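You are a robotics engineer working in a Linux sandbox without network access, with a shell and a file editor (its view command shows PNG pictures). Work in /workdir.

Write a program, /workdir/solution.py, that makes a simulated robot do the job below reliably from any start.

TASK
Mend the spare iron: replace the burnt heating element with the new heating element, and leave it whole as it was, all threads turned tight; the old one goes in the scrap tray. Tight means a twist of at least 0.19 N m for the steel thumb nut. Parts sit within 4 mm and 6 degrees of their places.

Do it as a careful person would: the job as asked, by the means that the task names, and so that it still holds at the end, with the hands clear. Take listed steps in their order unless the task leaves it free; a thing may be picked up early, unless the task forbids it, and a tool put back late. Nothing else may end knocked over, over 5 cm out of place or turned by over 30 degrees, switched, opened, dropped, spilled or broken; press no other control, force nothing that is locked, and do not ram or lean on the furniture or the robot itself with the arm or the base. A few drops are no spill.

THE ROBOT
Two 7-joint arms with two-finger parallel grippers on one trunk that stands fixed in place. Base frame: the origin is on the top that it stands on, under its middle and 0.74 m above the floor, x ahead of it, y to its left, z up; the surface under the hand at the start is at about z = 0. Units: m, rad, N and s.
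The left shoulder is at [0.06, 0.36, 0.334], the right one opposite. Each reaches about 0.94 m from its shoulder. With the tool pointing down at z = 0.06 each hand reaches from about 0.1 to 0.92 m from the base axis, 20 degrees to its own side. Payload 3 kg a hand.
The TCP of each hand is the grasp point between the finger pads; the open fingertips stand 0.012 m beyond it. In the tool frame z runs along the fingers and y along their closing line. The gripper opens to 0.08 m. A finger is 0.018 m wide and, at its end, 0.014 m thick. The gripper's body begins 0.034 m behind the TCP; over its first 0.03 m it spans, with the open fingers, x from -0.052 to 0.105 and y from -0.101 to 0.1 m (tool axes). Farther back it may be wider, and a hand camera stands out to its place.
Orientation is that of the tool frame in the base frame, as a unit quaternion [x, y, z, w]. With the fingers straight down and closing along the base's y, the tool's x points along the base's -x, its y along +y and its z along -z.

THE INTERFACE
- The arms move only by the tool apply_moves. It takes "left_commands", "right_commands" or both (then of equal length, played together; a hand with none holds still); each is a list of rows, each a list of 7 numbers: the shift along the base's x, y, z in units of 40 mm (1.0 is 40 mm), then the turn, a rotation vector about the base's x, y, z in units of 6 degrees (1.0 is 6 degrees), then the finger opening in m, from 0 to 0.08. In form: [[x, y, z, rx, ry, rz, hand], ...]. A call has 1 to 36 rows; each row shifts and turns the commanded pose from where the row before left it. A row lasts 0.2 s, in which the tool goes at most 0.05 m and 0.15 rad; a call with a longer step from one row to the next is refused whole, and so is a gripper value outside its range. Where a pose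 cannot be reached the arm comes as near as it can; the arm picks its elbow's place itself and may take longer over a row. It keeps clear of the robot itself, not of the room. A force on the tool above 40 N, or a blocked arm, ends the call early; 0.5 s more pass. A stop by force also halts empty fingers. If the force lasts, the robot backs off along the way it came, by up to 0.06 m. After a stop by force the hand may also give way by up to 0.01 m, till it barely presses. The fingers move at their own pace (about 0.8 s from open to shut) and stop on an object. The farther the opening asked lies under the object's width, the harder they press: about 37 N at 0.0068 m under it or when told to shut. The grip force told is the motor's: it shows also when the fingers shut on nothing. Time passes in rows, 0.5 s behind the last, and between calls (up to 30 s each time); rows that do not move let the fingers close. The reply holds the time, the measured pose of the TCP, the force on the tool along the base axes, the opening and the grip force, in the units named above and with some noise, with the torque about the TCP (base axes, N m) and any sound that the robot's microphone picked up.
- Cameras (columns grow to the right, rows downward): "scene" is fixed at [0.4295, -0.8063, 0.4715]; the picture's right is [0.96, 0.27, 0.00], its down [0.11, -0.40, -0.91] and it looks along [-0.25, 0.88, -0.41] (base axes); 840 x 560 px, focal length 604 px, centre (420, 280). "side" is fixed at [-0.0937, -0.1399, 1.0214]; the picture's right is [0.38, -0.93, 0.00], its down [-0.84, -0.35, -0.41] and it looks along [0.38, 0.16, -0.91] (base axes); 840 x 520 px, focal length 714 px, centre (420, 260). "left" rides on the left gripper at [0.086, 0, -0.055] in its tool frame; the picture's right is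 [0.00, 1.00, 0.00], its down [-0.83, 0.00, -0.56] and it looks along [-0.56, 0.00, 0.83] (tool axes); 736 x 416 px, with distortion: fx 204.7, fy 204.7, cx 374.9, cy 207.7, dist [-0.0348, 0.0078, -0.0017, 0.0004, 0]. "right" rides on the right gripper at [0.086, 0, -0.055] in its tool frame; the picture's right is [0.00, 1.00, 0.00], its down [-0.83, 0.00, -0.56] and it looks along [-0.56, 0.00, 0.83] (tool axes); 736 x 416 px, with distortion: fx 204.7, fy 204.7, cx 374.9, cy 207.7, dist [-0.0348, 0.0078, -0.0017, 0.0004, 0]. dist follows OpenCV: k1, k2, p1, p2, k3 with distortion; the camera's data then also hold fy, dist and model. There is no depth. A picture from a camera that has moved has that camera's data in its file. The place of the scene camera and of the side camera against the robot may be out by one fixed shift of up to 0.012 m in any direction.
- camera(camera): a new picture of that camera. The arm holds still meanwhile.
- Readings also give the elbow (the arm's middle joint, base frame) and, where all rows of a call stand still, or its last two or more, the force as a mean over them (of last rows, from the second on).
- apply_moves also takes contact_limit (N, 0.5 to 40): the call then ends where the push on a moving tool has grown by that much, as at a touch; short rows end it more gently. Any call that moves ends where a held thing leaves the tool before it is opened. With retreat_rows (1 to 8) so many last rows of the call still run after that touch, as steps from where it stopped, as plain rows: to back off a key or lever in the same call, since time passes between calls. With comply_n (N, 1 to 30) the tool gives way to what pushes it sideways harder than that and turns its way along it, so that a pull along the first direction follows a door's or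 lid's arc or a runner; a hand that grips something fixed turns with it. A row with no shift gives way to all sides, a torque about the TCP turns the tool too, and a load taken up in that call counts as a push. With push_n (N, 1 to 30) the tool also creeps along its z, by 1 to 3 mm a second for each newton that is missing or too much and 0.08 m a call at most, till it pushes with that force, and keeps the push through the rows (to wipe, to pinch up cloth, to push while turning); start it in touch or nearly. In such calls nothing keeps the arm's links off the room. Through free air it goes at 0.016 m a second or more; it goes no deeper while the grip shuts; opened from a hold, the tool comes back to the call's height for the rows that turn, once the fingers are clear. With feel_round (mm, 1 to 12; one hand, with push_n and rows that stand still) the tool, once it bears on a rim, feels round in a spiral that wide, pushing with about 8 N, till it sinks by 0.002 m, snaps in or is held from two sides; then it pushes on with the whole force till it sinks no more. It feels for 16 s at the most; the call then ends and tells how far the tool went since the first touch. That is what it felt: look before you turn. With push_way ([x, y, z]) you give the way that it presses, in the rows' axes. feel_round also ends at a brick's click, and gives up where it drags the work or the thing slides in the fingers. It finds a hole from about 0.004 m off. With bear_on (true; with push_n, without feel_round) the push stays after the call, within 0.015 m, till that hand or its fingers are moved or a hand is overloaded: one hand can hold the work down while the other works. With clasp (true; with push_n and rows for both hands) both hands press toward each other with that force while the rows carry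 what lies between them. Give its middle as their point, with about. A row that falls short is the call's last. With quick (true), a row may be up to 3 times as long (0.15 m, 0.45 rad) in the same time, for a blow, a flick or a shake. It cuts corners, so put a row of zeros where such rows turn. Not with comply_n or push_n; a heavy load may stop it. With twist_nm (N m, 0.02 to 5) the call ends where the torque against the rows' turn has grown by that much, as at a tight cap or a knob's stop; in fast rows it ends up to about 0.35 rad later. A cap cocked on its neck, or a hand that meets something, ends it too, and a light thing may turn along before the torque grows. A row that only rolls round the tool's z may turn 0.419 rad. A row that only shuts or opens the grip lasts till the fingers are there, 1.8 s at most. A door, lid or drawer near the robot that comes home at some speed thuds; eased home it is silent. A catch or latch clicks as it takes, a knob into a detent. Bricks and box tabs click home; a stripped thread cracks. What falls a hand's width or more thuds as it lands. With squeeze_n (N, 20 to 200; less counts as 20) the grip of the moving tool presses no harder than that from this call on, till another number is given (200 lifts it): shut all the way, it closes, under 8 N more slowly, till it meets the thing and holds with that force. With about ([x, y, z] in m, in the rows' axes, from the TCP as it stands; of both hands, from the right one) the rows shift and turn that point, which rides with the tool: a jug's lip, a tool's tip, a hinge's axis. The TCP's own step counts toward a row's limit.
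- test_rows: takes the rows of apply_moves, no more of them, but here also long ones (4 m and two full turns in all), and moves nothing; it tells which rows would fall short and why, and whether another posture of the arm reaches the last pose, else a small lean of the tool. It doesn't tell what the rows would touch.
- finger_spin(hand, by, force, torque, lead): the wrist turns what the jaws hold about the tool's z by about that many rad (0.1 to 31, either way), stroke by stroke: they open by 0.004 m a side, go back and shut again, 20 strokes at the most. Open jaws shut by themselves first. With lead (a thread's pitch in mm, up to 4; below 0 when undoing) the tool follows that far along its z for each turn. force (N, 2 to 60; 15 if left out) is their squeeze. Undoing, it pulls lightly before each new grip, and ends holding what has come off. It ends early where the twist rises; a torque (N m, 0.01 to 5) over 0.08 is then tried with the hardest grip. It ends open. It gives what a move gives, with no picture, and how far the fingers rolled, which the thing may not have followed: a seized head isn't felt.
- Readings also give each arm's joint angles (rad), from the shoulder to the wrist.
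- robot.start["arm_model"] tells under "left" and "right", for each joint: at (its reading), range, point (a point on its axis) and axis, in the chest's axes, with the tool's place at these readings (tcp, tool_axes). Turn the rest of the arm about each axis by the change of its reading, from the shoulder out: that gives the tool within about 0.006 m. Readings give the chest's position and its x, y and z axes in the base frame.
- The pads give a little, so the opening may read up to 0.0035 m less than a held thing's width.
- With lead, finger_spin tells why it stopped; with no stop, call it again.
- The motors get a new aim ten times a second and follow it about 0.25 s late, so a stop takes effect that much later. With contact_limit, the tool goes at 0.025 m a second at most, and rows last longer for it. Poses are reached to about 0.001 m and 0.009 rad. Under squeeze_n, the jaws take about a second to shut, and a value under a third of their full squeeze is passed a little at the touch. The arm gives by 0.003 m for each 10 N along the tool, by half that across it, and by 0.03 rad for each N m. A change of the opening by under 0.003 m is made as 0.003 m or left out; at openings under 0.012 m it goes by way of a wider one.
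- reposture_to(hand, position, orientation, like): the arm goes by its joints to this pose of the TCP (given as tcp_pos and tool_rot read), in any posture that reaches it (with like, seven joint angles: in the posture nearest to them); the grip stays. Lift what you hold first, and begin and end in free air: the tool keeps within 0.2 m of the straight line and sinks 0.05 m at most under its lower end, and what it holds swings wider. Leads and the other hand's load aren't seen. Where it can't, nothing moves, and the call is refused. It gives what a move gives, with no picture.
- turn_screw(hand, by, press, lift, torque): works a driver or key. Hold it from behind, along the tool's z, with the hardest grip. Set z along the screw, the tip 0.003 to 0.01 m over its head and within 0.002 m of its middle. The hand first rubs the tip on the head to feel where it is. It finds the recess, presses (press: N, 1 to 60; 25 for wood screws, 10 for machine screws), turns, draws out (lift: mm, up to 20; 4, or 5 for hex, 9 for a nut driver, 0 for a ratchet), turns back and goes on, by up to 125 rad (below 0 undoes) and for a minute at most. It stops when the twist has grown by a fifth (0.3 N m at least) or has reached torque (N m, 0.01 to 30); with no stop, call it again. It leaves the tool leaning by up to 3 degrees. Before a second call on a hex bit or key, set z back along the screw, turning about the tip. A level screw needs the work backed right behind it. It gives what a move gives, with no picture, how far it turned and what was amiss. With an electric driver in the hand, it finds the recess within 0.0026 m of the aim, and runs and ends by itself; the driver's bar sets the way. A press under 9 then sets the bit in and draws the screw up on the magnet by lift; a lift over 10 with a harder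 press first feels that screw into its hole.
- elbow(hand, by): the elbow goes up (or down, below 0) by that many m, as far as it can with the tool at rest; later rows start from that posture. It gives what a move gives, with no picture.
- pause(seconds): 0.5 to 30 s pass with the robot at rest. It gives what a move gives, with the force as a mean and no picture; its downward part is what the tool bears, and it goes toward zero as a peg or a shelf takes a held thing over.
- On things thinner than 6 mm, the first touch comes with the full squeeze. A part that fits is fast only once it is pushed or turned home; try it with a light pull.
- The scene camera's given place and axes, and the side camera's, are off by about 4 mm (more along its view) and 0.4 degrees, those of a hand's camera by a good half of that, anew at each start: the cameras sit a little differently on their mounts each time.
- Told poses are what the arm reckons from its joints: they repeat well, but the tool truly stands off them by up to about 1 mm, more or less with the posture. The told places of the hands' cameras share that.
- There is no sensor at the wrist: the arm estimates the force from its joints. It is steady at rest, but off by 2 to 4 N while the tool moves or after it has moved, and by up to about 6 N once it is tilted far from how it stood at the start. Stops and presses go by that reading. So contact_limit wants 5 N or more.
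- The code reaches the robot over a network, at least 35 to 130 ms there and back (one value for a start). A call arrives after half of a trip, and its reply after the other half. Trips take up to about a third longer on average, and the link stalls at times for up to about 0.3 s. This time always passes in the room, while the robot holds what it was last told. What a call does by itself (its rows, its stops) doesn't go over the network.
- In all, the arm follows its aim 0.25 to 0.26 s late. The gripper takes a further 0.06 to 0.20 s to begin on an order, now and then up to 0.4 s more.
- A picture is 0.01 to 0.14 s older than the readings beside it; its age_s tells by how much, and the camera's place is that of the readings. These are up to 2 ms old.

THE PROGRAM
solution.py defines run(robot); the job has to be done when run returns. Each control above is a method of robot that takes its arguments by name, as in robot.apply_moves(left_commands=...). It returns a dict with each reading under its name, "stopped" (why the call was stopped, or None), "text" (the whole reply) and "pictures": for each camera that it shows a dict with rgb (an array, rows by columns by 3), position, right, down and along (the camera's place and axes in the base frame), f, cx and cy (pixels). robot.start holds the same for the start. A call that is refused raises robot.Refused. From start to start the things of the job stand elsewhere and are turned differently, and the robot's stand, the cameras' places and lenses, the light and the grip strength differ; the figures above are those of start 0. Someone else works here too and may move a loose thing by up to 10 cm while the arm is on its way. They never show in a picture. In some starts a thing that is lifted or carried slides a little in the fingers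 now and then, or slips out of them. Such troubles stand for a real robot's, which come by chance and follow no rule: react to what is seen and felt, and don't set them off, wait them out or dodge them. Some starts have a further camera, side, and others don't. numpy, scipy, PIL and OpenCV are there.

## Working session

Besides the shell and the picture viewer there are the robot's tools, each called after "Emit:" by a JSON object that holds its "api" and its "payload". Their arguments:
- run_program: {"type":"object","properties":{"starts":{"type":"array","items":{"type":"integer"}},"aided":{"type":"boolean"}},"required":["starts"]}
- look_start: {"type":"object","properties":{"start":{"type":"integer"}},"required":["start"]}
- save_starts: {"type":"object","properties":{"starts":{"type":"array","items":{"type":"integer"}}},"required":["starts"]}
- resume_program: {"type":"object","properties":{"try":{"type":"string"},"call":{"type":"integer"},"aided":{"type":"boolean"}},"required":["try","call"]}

Start 0 reads:
t: 0.0
left_tcp_pos: [0.3971, 0.1032, 0.3725]
left_tool_rot: [0.0, 1.0, 0.0, 0.0]
left_contact_force: [0.0, -0.2, 0.0]
left_moment: [0.02, 0.01, 0.0]
left_gripper_width: 0.08
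left_finger_force: 0.0
left_joint angles: [0.48, -0.412, 0.154, 2.386, 0.066, 1.164, 0.593]
left_elbow: [0.008, 0.3728, 0.6559]
right_tcp_pos: [0.4184, -0.2459, 0.3867]
right_tool_rot: [0.0, 1.0, 0.0, 0.0]
right_contact_force: [0.0, 0.0, 0.0]
right_moment: [-0.01, -0.02, 0.0]
right_gripper_width: 0.08
right_finger_force: 0.1
right_joint angles: [0.152, -0.576, 0.133, 2.482, 0.077, 1.234, 0.237]
right_elbow: [-0.0441, -0.365, 0.644]
chest position: [-0.0001, 0.0001, 0.334]
chest axes: [[1.0, 0.0004, 0.0], [-0.0004, 1.0, 0.0], [0.0, 0.0, 1.0]]
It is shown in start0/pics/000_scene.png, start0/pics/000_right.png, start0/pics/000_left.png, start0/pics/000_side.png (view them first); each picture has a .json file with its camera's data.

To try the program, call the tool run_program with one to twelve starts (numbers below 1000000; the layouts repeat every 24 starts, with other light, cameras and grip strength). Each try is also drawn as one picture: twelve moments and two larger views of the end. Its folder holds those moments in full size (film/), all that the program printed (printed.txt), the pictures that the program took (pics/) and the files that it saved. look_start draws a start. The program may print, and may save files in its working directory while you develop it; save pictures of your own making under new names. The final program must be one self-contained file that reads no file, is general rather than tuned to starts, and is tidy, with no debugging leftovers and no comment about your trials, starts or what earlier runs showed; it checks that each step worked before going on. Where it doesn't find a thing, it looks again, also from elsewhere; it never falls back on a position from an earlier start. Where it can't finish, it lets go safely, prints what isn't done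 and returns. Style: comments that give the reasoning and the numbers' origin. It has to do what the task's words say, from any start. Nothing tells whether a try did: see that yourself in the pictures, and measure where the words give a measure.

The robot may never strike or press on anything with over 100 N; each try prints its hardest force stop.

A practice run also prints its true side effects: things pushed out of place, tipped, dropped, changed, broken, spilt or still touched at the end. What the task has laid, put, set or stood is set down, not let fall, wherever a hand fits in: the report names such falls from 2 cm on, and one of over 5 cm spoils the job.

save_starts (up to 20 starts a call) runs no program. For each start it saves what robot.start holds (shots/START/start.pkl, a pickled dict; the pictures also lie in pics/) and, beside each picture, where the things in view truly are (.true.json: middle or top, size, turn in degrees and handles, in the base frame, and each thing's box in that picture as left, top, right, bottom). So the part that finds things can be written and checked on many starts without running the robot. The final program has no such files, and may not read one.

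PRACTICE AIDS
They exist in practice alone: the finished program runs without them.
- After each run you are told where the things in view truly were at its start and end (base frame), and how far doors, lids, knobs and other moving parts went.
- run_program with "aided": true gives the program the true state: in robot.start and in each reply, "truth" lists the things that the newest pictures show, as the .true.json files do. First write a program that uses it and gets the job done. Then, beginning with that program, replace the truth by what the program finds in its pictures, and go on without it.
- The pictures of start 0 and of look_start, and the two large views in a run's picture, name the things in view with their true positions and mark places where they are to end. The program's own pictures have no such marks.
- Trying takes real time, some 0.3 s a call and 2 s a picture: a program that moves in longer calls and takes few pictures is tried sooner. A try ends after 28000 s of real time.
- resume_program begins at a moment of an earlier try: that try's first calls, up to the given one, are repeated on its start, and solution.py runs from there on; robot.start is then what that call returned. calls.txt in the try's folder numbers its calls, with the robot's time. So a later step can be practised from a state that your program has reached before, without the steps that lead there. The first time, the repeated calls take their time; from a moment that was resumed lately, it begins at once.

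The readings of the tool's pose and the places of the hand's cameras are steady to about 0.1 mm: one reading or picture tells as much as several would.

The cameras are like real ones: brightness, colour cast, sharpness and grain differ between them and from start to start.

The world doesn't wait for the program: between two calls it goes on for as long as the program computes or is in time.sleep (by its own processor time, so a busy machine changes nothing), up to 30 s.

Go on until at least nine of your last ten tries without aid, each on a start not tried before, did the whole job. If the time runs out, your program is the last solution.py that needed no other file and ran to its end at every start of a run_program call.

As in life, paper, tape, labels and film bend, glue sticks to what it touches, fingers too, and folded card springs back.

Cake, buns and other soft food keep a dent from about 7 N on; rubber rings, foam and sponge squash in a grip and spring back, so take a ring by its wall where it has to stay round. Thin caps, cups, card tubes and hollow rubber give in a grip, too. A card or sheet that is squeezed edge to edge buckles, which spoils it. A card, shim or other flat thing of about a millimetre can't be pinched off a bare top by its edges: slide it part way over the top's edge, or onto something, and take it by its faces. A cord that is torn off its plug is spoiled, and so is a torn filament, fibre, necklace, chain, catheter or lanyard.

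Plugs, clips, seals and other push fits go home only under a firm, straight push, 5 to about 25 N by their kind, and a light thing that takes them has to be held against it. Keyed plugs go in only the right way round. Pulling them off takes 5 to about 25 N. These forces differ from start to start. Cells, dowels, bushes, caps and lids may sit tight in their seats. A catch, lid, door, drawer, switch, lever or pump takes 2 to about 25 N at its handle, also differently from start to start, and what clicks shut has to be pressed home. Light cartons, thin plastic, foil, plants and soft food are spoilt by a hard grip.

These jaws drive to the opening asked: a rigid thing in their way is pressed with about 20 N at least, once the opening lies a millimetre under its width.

```bash
cd /workdir; ls -laR . | head -60; cat start0/pics/*.json; nproc; free -g; python3 -c "import cv2, numpy, scipy; print(cv2.__version__, numpy.__version__, scipy.__version__)"
```

```text
.:
total 16
drwxr-xr-x  4 agent agent 4096 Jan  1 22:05 .
drwxr-xr-x 22 root  root  4096 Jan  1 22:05 ..
drwxr-xr-x  2 agent agent 4096 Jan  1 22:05 pics
drwxr-xr-x  3 agent agent 4096 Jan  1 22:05 start0

./pics:
total 8
drwxr-xr-x 2 agent agent 4096 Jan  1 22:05 .
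drwxr-xr-x 4 agent agent 4096 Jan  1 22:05 ..

./start0:
total 12
drwxr-xr-x 3 agent agent 4096 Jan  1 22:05 .
drwxr-xr-x 4 agent agent 4096 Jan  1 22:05 ..
drwxr-xr-x 2 agent agent 4096 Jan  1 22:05 pics

./start0/pics:
total 2092
drwxr-xr-x 2 agent agent   4096 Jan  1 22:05 .
drwxr-xr-x 3 agent agent   4096 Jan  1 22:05 ..
-rw-r--r-- 1 agent agent    274 Jan  1  1970 000_left.json
-rw-r--r-- 1 agent agent 473859 Jan  1  1970 000_left.png
-rw-r--r-- 1 agent agent    276 Jan  1  1970 000_right.json
-rw-r--r-- 1 agent agent 406901 Jan  1  1970 000_right.png
-rw-r--r-- 1 agent agent    195 Jan  1  1970 000_scene.json
-rw-r--r-- 1 agent agent 585256 Jan  1  1970 000_scene.png
-rw-r--r-- 1 agent agent    199 Jan  1  1970 000_side.json
-rw-r--r-- 1 agent agent 643164 Jan  1  1970 000_side.png
{"position": [0.312, 0.1036, 0.4284], "right": [-0.0013, 1.0, -0.0007], "down": [0.8274, 0.0016, 0.5616], "along": [0.5616, 0.0002, -0.8274], "f": 204.7, "cx": 374.9, "cy": 207.7, "fy": 204.7, "dist": [-0.0348, 0.0078, -0.0017, 0.0004, 0], "model": "radial", "age_s": 0.054}{"position": [0.3324, -0.2452, 0.4414], "right": [-0.0023, 1.0, -0.0013], "down": [0.8273, 0.0027, 0.5618], "along": [0.5618, 0.0002, -0.8273], "f": 204.7, "cx": 374.9, "cy": 207.7, "fy": 204.7, "dist": [-0.0348, 0.0078, -0.0017, 0.0004, 0], "model": "radial", "age_s": 0.047}{"position": [0.4295, -0.8063, 0.4715], "right": [0.962, 0.2732, 0.0], "down": [0.113, -0.398, -0.9104], "along": [-0.2487, 0.8758, -0.4138], "f": 603.6, "cx": 420.0, "cy": 280.0, "age_s": 0.029}{"position": [-0.0937, -0.1399, 1.0214], "right": [0.3794, -0.9252, 0.0], "down": [-0.8434, -0.3459, -0.4112], "along": [0.3804, 0.156, -0.9116], "f": 714.3, "cx": 420.0, "cy": 260.0, "age_s": 0.044}2
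               total        used        free      shared  buff/cache   available
Mem:               3           0           3           0           0           3
Swap:              0           0           0
4.12.0 2.3.5 1.16.1
```

View /workdir/start0/pics/000_scene.png

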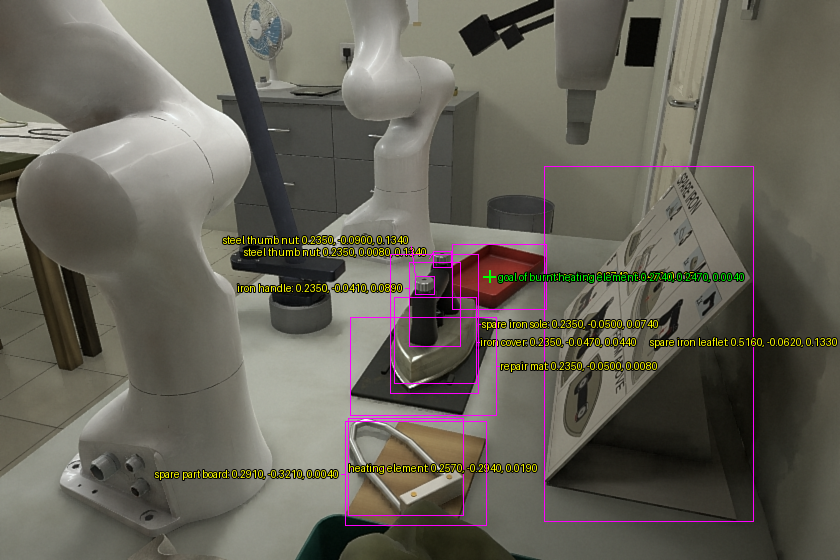

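View /workdir/start0/pics/000_right.png

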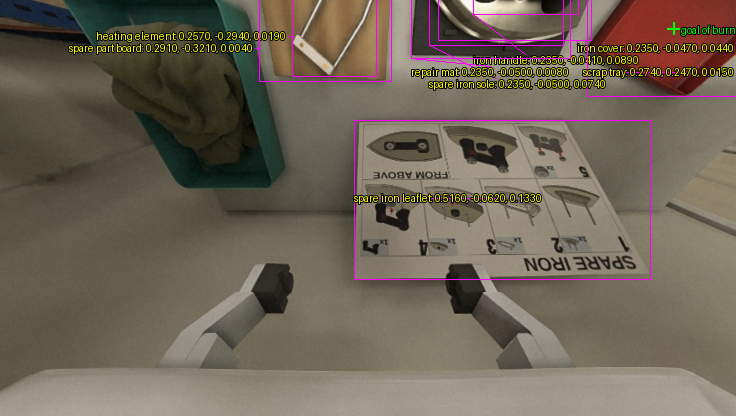

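View /workdir/start0/pics/000_left.png

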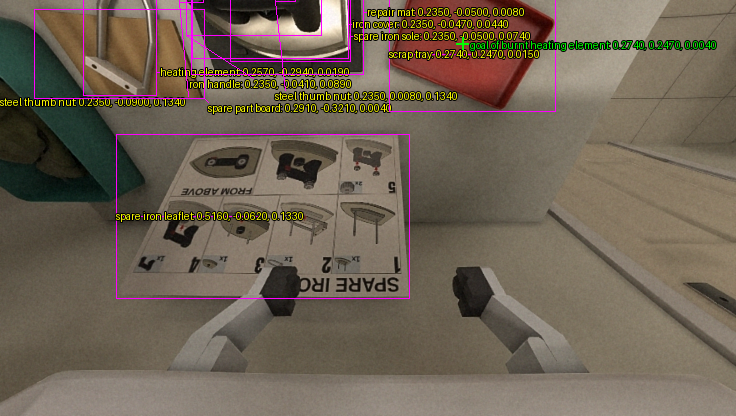

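View /workdir/start0/pics/000_side.png

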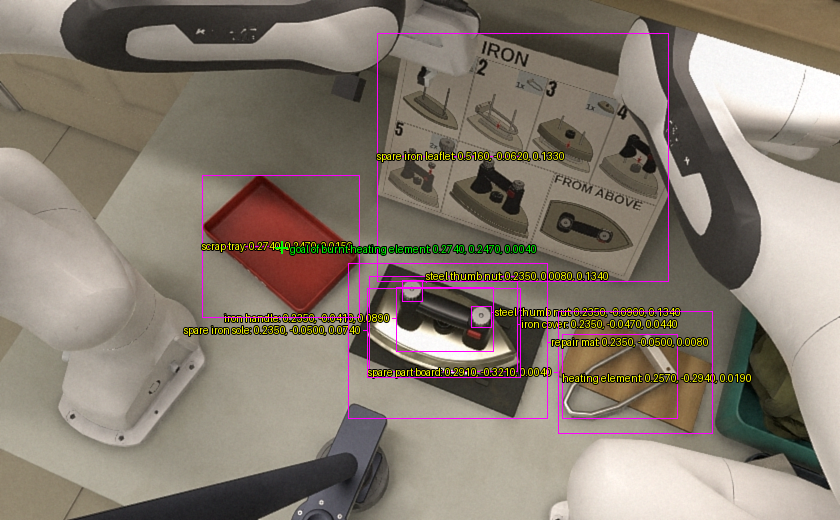

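Emit:
{"api": "save_starts", "payload": {"starts": [0,1,2,3,4,5,6,7,8,9,10,11,12,13,14,15,16,17,18,19]}}

```text
shots/0: start.pkl, pics/000_scene.true.json, pics/000_right.true.json, pics/000_left.true.json, pics/000_side.true.json
shots/1: start.pkl, pics/000_scene.true.json, pics/000_right.true.json, pics/000_left.true.json, pics/000_side.true.json
shots/2: start.pkl, pics/000_scene.true.json, pics/000_right.true.json, pics/000_left.true.json, pics/000_side.true.json
shots/3: start.pkl, pics/000_scene.true.json, pics/000_right.true.json, pics/000_left.true.json, pics/000_side.true.json
shots/4: start.pkl, pics/000_scene.true.json, pics/000_right.true.json, pics/000_left.true.json, pics/000_side.true.json
shots/5: start.pkl, pics/000_scene.true.json, pics/000_right.true.json, pics/000_left.true.json, pics/000_side.true.json
shots/6: start.pkl, pics/000_scene.true.json, pics/000_right.true.json, pics/000_left.true.json, pics/000_side.true.json
shots/7: start.pkl, pics/000_scene.true.json, pics/000_right.true.json, pics/000_left.true.json, pics/000_side.true.json
shots/8: start.pkl, pics/000_scene.true.json, pics/000_right.true.json, pics/000_left.true.json, pics/000_side.true.json
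shots/9: start.pkl, pics/000_scene.true.json, pics/000_right.true.json, pics/000_left.true.json, pics/000_side.true.json
shots/10: start.pkl, pics/000_scene.true.json, pics/000_right.true.json, pics/000_left.true.json, pics/000_side.true.json
shots/11: start.pkl, pics/000_scene.true.json, pics/000_right.true.json, pics/000_left.true.json, pics/000_side.true.json
shots/12: start.pkl, pics/000_scene.true.json, pics/000_right.true.json, pics/000_left.true.json, pics/000_side.true.json
shots/13: start.pkl, pics/000_scene.true.json, pics/000_right.true.json, pics/000_left.true.json, pics/000_side.true.json
shots/14: start.pkl, pics/000_scene.true.json, pics/000_right.true.json, pics/000_left.true.json, pics/000_side.true.json
shots/15: start.pkl, pics/000_scene.true.json, pics/000_right.true.json, pics/000_left.true.json, pics/000_side.true.json
shots/16: start.pkl, pics/000_scene.true.json, pics/000_right.true.json, pics/000_left.true.json, pics/000_side.true.json
shots/17: start.pkl, pics/000_scene.true.json, pics/000_right.true.json, pics/000_left.true.json, pics/000_side.true.json
shots/18: start.pkl, pics/000_scene.true.json, pics/000_right.true.json, pics/000_left.true.json, pics/000_side.true.json
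shots/19: start.pkl, pics/000_scene.true.json, pics/000_right.true.json, pics/000_left.true.json, pics/000_side.true.json
```

Emit:
{"api": "save_starts", "payload": {"starts": [20,21,22,23,24,25,26,27]}}

```text
shots/20: start.pkl, pics/000_scene.true.json, pics/000_right.true.json, pics/000_left.true.json, pics/000_side.true.json
shots/21: start.pkl, pics/000_scene.true.json, pics/000_right.true.json, pics/000_left.true.json, pics/000_side.true.json
shots/22: start.pkl, pics/000_scene.true.json, pics/000_right.true.json, pics/000_left.true.json, pics/000_side.true.json
shots/23: start.pkl, pics/000_scene.true.json, pics/000_right.true.json, pics/000_left.true.json, pics/000_side.true.json
shots/24: start.pkl, pics/000_scene.true.json, pics/000_right.true.json, pics/000_left.true.json, pics/000_side.true.json
shots/25: start.pkl, pics/000_scene.true.json, pics/000_right.true.json, pics/000_left.true.json, pics/000_side.true.json
shots/26: start.pkl, pics/000_scene.true.json, pics/000_right.true.json, pics/000_left.true.json, pics/000_side.true.json
shots/27: start.pkl, pics/000_scene.true.json, pics/000_right.true.json, pics/000_left.true.json, pics/000_side.true.json
```

```bash
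cd /workdir; ls shots/0 shots/0/pics; cat shots/0/pics/000_side.true.json; echo; python3 -c "
import pickle
s=pickle.load(open('shots/0/start.pkl','rb'))
for k,v in s.items():
    if k=='pictures':
        for c,p in v.items(): print(c,{a:(b.shape if a=='rgb' else b) for a,b in p.items()})
    else: print(k,':',v)
"; for i in $(seq 0 27); do echo -n "$i: "; ls shots/$i/pics | grep png | tr '\n' ' '; echo; done
```

```text
shots/0:
pics
start.pkl

shots/0/pics:
000_left.json
000_left.png
000_left.true.json
000_right.json
000_right.png
000_right.true.json
000_scene.json
000_scene.png
000_scene.true.json
000_side.json
000_side.png
000_side.true.json
{"time_s": 0.0, "things": [{"name": "heating element", "centre": [0.257, -0.294, 0.019], "size": [0.166, 0.076, 0.026], "yaw": 140.0, "tilt": 0, "foot_top_z": [0.006, 0.032], "box": [562, 334, 677, 418]}, {"name": "iron cover", "centre": [0.235, -0.047, 0.044], "size": [0.21, 0.109, 0.052], "yaw": -90.0, "tilt": 0, "foot_top_z": [0.018, 0.07], "box": [369, 276, 517, 371]}, {"name": "iron handle", "centre": [0.235, -0.041, 0.089], "size": [0.135, 0.055, 0.074], "yaw": -90.0, "tilt": 0, "foot_top_z": [0.052, 0.126], "box": [396, 287, 493, 351]}, {"name": "steel thumb nut", "centre": [0.235, 0.008, 0.134], "size": [0.026, 0.025, 0.017], "yaw": -90.0, "tilt": 0, "foot_top_z": [0.126, 0.143], "box": [402, 280, 422, 301]}, {"name": "steel thumb nut", "centre": [0.235, -0.09, 0.134], "size": [0.026, 0.025, 0.017], "yaw": -90.0, "tilt": 0, "foot_top_z": [0.126, 0.143], "box": [471, 306, 491, 327]}, {"name": "scrap", "top": [0.274, 0.247, 0.004], "size": [0.214, 0.124], "yaw": -108.0}, {"name": "spare iron leaflet", "centre": [0.516, -0.062, 0.133], "size": [0.42, 0.193, 0.265], "yaw": -89.0, "tilt": 0, "foot_top_z": [0.0, 0.265], "box":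 [377, 33, 668, 281]}, {"name": "spare part board", "centre": [0.291, -0.321, 0.004], "size": [0.2, 0.11, 0.008], "yaw": -92.0, "tilt": 0, "foot_top_z": [0.0, 0.008], "box": [558, 311, 712, 433]}, {"name": "scrap tray", "centre": [0.274, 0.247, 0.015], "size": [0.22, 0.13, 0.03], "yaw": -108.0, "tilt": 0, "foot_top_z": [0.0, 0.03], "box": [202, 175, 359, 317]}, {"name": "spare iron sole", "centre": [0.235, -0.05, 0.074], "size": [0.222, 0.12, 0.133], "yaw": -90.0, "tilt": 0, "foot_top_z": [0.008, 0.141], "box": [367, 288, 520, 377]}, {"name": "repair mat", "centre": [0.235, -0.05, 0.008], "size": [0.26, 0.155, 0.015], "yaw": -90.0, "tilt": 0, "foot_top_z": [0.0, 0.015], "box": [348, 263, 547, 418]}]}
stopped : None
text : t: 0.0
left_tcp_pos: [0.3971, 0.1032, 0.3725]
left_tool_rot: [0.0, 1.0, 0.0, 0.0]
left_contact_force: [0.0, -0.2, 0.0]
left_moment: [0.02, 0.01, 0.0]
left_gripper_width: 0.08
left_finger_force: 0.0
left_joint angles: [0.48, -0.412, 0.154, 2.386, 0.066, 1.164, 0.593]
left_elbow: [0.008, 0.3728, 0.6559]
right_tcp_pos: [0.4184, -0.2459, 0.3867]
right_tool_rot: [0.0, 1.0, 0.0, 0.0]
right_contact_force: [0.0, 0.0, 0.0]
right_moment: [-0.01, -0.02, 0.0]
right_gripper_width: 0.08
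right_finger_force: 0.1
right_joint angles: [0.152, -0.576, 0.133, 2.482, 0.077, 1.234, 0.237]
right_elbow: [-0.0441, -0.365, 0.644]
chest position: [-0.0001, 0.0001, 0.334]
chest axes: [[1.0, 0.0004, 0.0], [-0.0004, 1.0, 0.0], [0.0, 0.0, 1.0]]
t : 0.0
left_tcp_pos : [0.3971, 0.1032, 0.3725]
left_tool_rot : [0.0, 1.0, 0.0, 0.0]
left_contact_force : [0.0, -0.2, 0.0]
left_moment : [0.02, 0.01, 0.0]
left_gripper_width : 0.08
left_finger_force : 0.0
left_joint angles : [0.48, -0.412, 0.154, 2.386, 0.066, 1.164, 0.593]
left_elbow : [0.008, 0.3728, 0.6559]
right_tcp_pos : [0.4184, -0.2459, 0.3867]
right_tool_rot : [0.0, 1.0, 0.0, 0.0]
right_contact_force : [0.0, 0.0, 0.0]
right_moment : [-0.01, -0.02, 0.0]
right_gripper_width : 0.08
right_finger_force : 0.1
right_joint angles : [0.152, -0.576, 0.133, 2.482, 0.077, 1.234, 0.237]
right_elbow : [-0.0441, -0.365, 0.644]
chest position : [-0.0001, 0.0001, 0.334]
chest axes : [[1.0, 0.0004, 0.0], [-0.0004, 1.0, 0.0], [0.0, 0.0, 1.0]]
scene {'position': array([ 0.4295, -0.8063,  0.4715]), 'right': array([0.962 , 0.2732, 0.    ]), 'down': array([ 0.113 , -0.398 , -0.9104]), 'along': array([-0.2487,  0.8758, -0.4138]), 'f': 603.6, 'cx': 420.0, 'cy': 280.0, 'age_s': 0.029, 'rgb': (560, 840, 3)}
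right {'position': array([ 0.3324, -0.2452,  0.4414]), 'right': array([-0.0023,  1.    , -0.0013]), 'down': array([0.8273, 0.0027, 0.5618]), 'along': array([ 5.618e-01,  2.000e-04, -8.273e-01]), 'f': 204.7, 'cx': 374.9, 'cy': 207.7, 'fy': 204.7, 'dist': array([-0.0348,  0.0078, -0.0017,  0.0004,  0.    ]), 'model': 'radial', 'age_s': 0.047, 'rgb': (416, 736, 3)}
left {'position': array([0.312 , 0.1036, 0.4284]), 'right': array([-1.3e-03,  1.0e+00, -7.0e-04]), 'down': array([0.8274, 0.0016, 0.5616]), 'along': array([ 5.616e-01,  2.000e-04, -8.274e-01]), 'f': 204.7, 'cx': 374.9, 'cy': 207.7, 'fy': 204.7, 'dist': array([-0.0348,  0.0078, -0.0017,  0.0004,  0.    ]), 'model': 'radial', 'age_s': 0.054, 'rgb': (416, 736, 3)}
side {'position': array([-0.0937, -0.1399,  1.0214]), 'right': array([ 0.3794, -0.9252,  0.    ]), 'down': array([-0.8434, -0.3459, -0.4112]), 'along': array([ 0.3804,  0.156 , -0.9116]), 'f': 714.3, 'cx': 420.0, 'cy': 260.0, 'age_s': 0.044, 'rgb': (520, 840, 3)}
arm_model : {'left': {'at': [0.47962, -0.41172, 0.15411, 2.38621, 0.0665, 1.16379, 0.59411], 'range': [[-2.86234, 2.86234], [-1.72788, 1.72788], [-2.86234, 2.86234], [0.10472, 3.03687], [-2.86234, 2.86234], [-0.57596, 3.12414], [-3.64774, 2.07694]], 'point': [[0.06, 0.36, 0.0], [0.06, 0.36, 0.0], [-0.0522, 0.4183, 0.2896], [0.0083, 0.3726, 0.3223], [0.3243, 0.1523, 0.2457], [0.3243, 0.1523, 0.2457], [0.3972, 0.1031, 0.1387]], 'axis': [[0.0, 0.0, -1.0], [0.4614, 0.8872, 0.0], [0.355, -0.1846, -0.9165], [0.5807, 0.8118, 0.0614], [-0.7607, 0.5142, 0.3962], [0.5602, 0.8284, 0.0004], [0.0001, -0.0005, 1.0]], 'slides': [False, False, False, False, False, False, False], 'tcp': [0.3972, 0.1032, 0.0387], 'tool_axes': [[-1.0, 0.0005, 0.0001], [0.0005, 1.0, 0.0005], [-0.0001, 0.0005, -1.0]]}, 'right': {'at':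 [0.15184, -0.57666, 0.13317, 2.48238, 0.07697, 1.23308, 0.23789], 'range': [[-2.86234, 2.86234], [-1.72788, 1.72788], [-2.86234, 2.86234], [0.10472, 3.03687], [-2.86234, 2.86234], [-0.57596, 3.12414], [-3.64774, 2.07694]], 'point': [[0.06, -0.36, 0.0], [0.06, -0.36, 0.0], [-0.1103, -0.3861, 0.2649], [-0.0442, -0.3649, 0.3095], [0.3329, -0.2668, 0.2598], [0.3329, -0.2668, 0.2598], [0.4183, -0.2461, 0.1528]], 'axis': [[0.0, 0.0, 1.0], [-0.1512, 0.9885, 0.0], [-0.539, -0.0825, 0.8383], [-0.2599, 0.9629, -0.0724], [0.9168, 0.2225, -0.3316], [-0.2358, 0.9718, 0.0001], [-0.0003, 0.0001, -1.0]], 'slides': [False, False, False, False, False, False, False], 'tcp': [0.4183, -0.2461, 0.0528], 'tool_axes': [[-1.0, -0.0002, 0.0003], [-0.0002, 1.0, 0.0001], [-0.0003, 0.0001, -1.0]]}}
0: 000_left.png 000_right.png 000_scene.png 000_side.png 
1: 000_left.png 000_right.png 000_scene.png 000_side.png 
2: 000_left.png 000_right.png 000_scene.png 000_side.png 
3: 000_left.png 000_right.png 000_scene.png 000_side.png 
4: 000_left.png 000_right.png 000_scene.png 000_side.png 
5: 000_left.png 000_right.png 000_scene.png 000_side.png 
6: 000_left.png 000_right.png 000_scene.png 000_side.png 
7: 000_left.png 000_right.png 000_scene.png 000_side.png 
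8: 000_left.png 000_right.png 000_scene.png 000_side.png 
9: 000_left.png 000_right.png 000_scene.png 000_side.png 
10: 000_left.png 000_right.png 000_scene.png 000_side.png 
11: 000_left.png 000_right.png 000_scene.png 000_side.png 
12: 000_left.png 000_right.png 000_scene.png 000_side.png 
13: 000_left.png 000_right.png 000_scene.png 000_side.png 
14: 000_left.png 000_right.png 000_scene.png 000_side.png 
15: 000_left.png 000_right.png 000_scene.png 000_side.png 
16: 000_left.png 000_right.png 000_scene.png 000_side.png 
17: 000_left.png 000_right.png 000_scene.png 000_side.png 
18: 000_left.png 000_right.png 000_scene.png 000_side.png 
19: 000_left.png 000_right.png 000_scene.png 000_side.png 
20: 000_left.png 000_right.png 000_scene.png 000_side.png 
21: 000_left.png 000_right.png 000_scene.png 000_side.png 
22: 000_left.png 000_right.png 000_scene.png 000_side.png 
23: 000_left.png 000_right.png 000_scene.png 000_side.png 
24: 000_left.png 000_right.png 000_scene.png 000_side.png 
25: 000_left.png 000_right.png 000_scene.png 000_side.png 
26: 000_left.png 000_right.png 000_scene.png 000_side.png 
27: 000_left.png 000_right.png 000_scene.png 000_side.png 
```

```bash
cd /workdir; mkdir -p dev; cat > dev/sum.py <<'E'
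import json,glob,pickle,numpy as np
for i in range(28):
    th={}
    for f in sorted(glob.glob(f'shots/{i}/pics/*.true.json')):
        for t in json.load(open(f))['things']:
            c=t.get('centre',t.get('top'))
            th[(t['name'],tuple(c))]=t
    s=pickle.load(open(f'shots/{i}/start.pkl','rb'))
    print('---',i,s['left_tcp_pos'],s['right_tcp_pos'],s['chest position'],np.round(s['pictures']['scene']['position'],2),np.round(s['pictures']['side']['position'],2))
    for k in sorted(th):
        t=th[k]
        if k[0]=='scrap':continue
        print('  ',k[0][:18].ljust(18),k[1],t['size'],t['yaw'])
E
python3 dev/sum.py | head -170
```

```text
--- 0 [0.3971, 0.1032, 0.3725] [0.4184, -0.2459, 0.3867] [-0.0001, 0.0001, 0.334] [ 0.43 -0.81  0.47] [-0.09 -0.14  1.02]
   heating element    (0.257, -0.294, 0.019) [0.166, 0.076, 0.026] 140.0
   iron cover         (0.235, -0.047, 0.044) [0.21, 0.109, 0.052] -90.0
   iron handle        (0.235, -0.041, 0.089) [0.135, 0.055, 0.074] -90.0
   repair mat         (0.235, -0.05, 0.008) [0.26, 0.155, 0.015] -90.0
   scrap tray         (0.274, 0.247, 0.015) [0.22, 0.13, 0.03] -108.0
   spare iron leaflet (0.516, -0.062, 0.133) [0.42, 0.193, 0.265] -89.0
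   spare iron sole    (0.235, -0.05, 0.074) [0.222, 0.12, 0.133] -90.0
   spare part board   (0.291, -0.321, 0.004) [0.2, 0.11, 0.008] -92.0
   steel thumb nut    (0.235, -0.09, 0.134) [0.026, 0.025, 0.017] -90.0
   steel thumb nut    (0.235, 0.008, 0.134) [0.026, 0.025, 0.017] -90.0
--- 1 [0.4073, 0.0513, 0.3408] [0.4111, -0.375, 0.3072] [0.0, 0.0001, 0.334] [-0.36  0.53  0.5 ] [-0.01 -0.69  0.8 ]
   heating element    (0.334, -0.34, 0.019) [0.166, 0.076, 0.026] -74.0
   iron cover         (0.235, -0.097, 0.044) [0.21, 0.109, 0.052] -90.0
   iron handle        (0.235, -0.091, 0.089) [0.135, 0.055, 0.074] -90.0Traceback (most recent call last):
  File "/workdir/dev/sum.py", line 13, in <module>
    print('  ',k[0][:18].ljust(18),k[1],t['size'],t['yaw'])
                                        ~^^^^^^^^
KeyError: 'size'
```

```bash
cd /workdir; cat > dev/mont.py <<'E'
import pickle,cv2,numpy as np,sys
def load(i): return pickle.load(open(f'shots/{i}/start.pkl','rb'))
for cam in ['scene','side']:
  for b in range(2):
    ims=[]
    for i in range(b*12,b*12+12):
        im=load(i)['pictures'][cam]['rgb'][:,:,::-1].copy()
        im=cv2.resize(im,(630,420 if cam=='scene' else 390),interpolation=cv2.INTER_AREA)
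        cv2.putText(im,str(i),(5,25),0,0.9,(0,255,255),2)
        ims.append(im)
    cv2.imwrite(f'dev/m_{cam}{b}.jpg',np.vstack([np.hstack(ims[r*3:r*3+3]) for r in range(4)]))
E
python3 dev/mont.py
```

```text
(no output)
```

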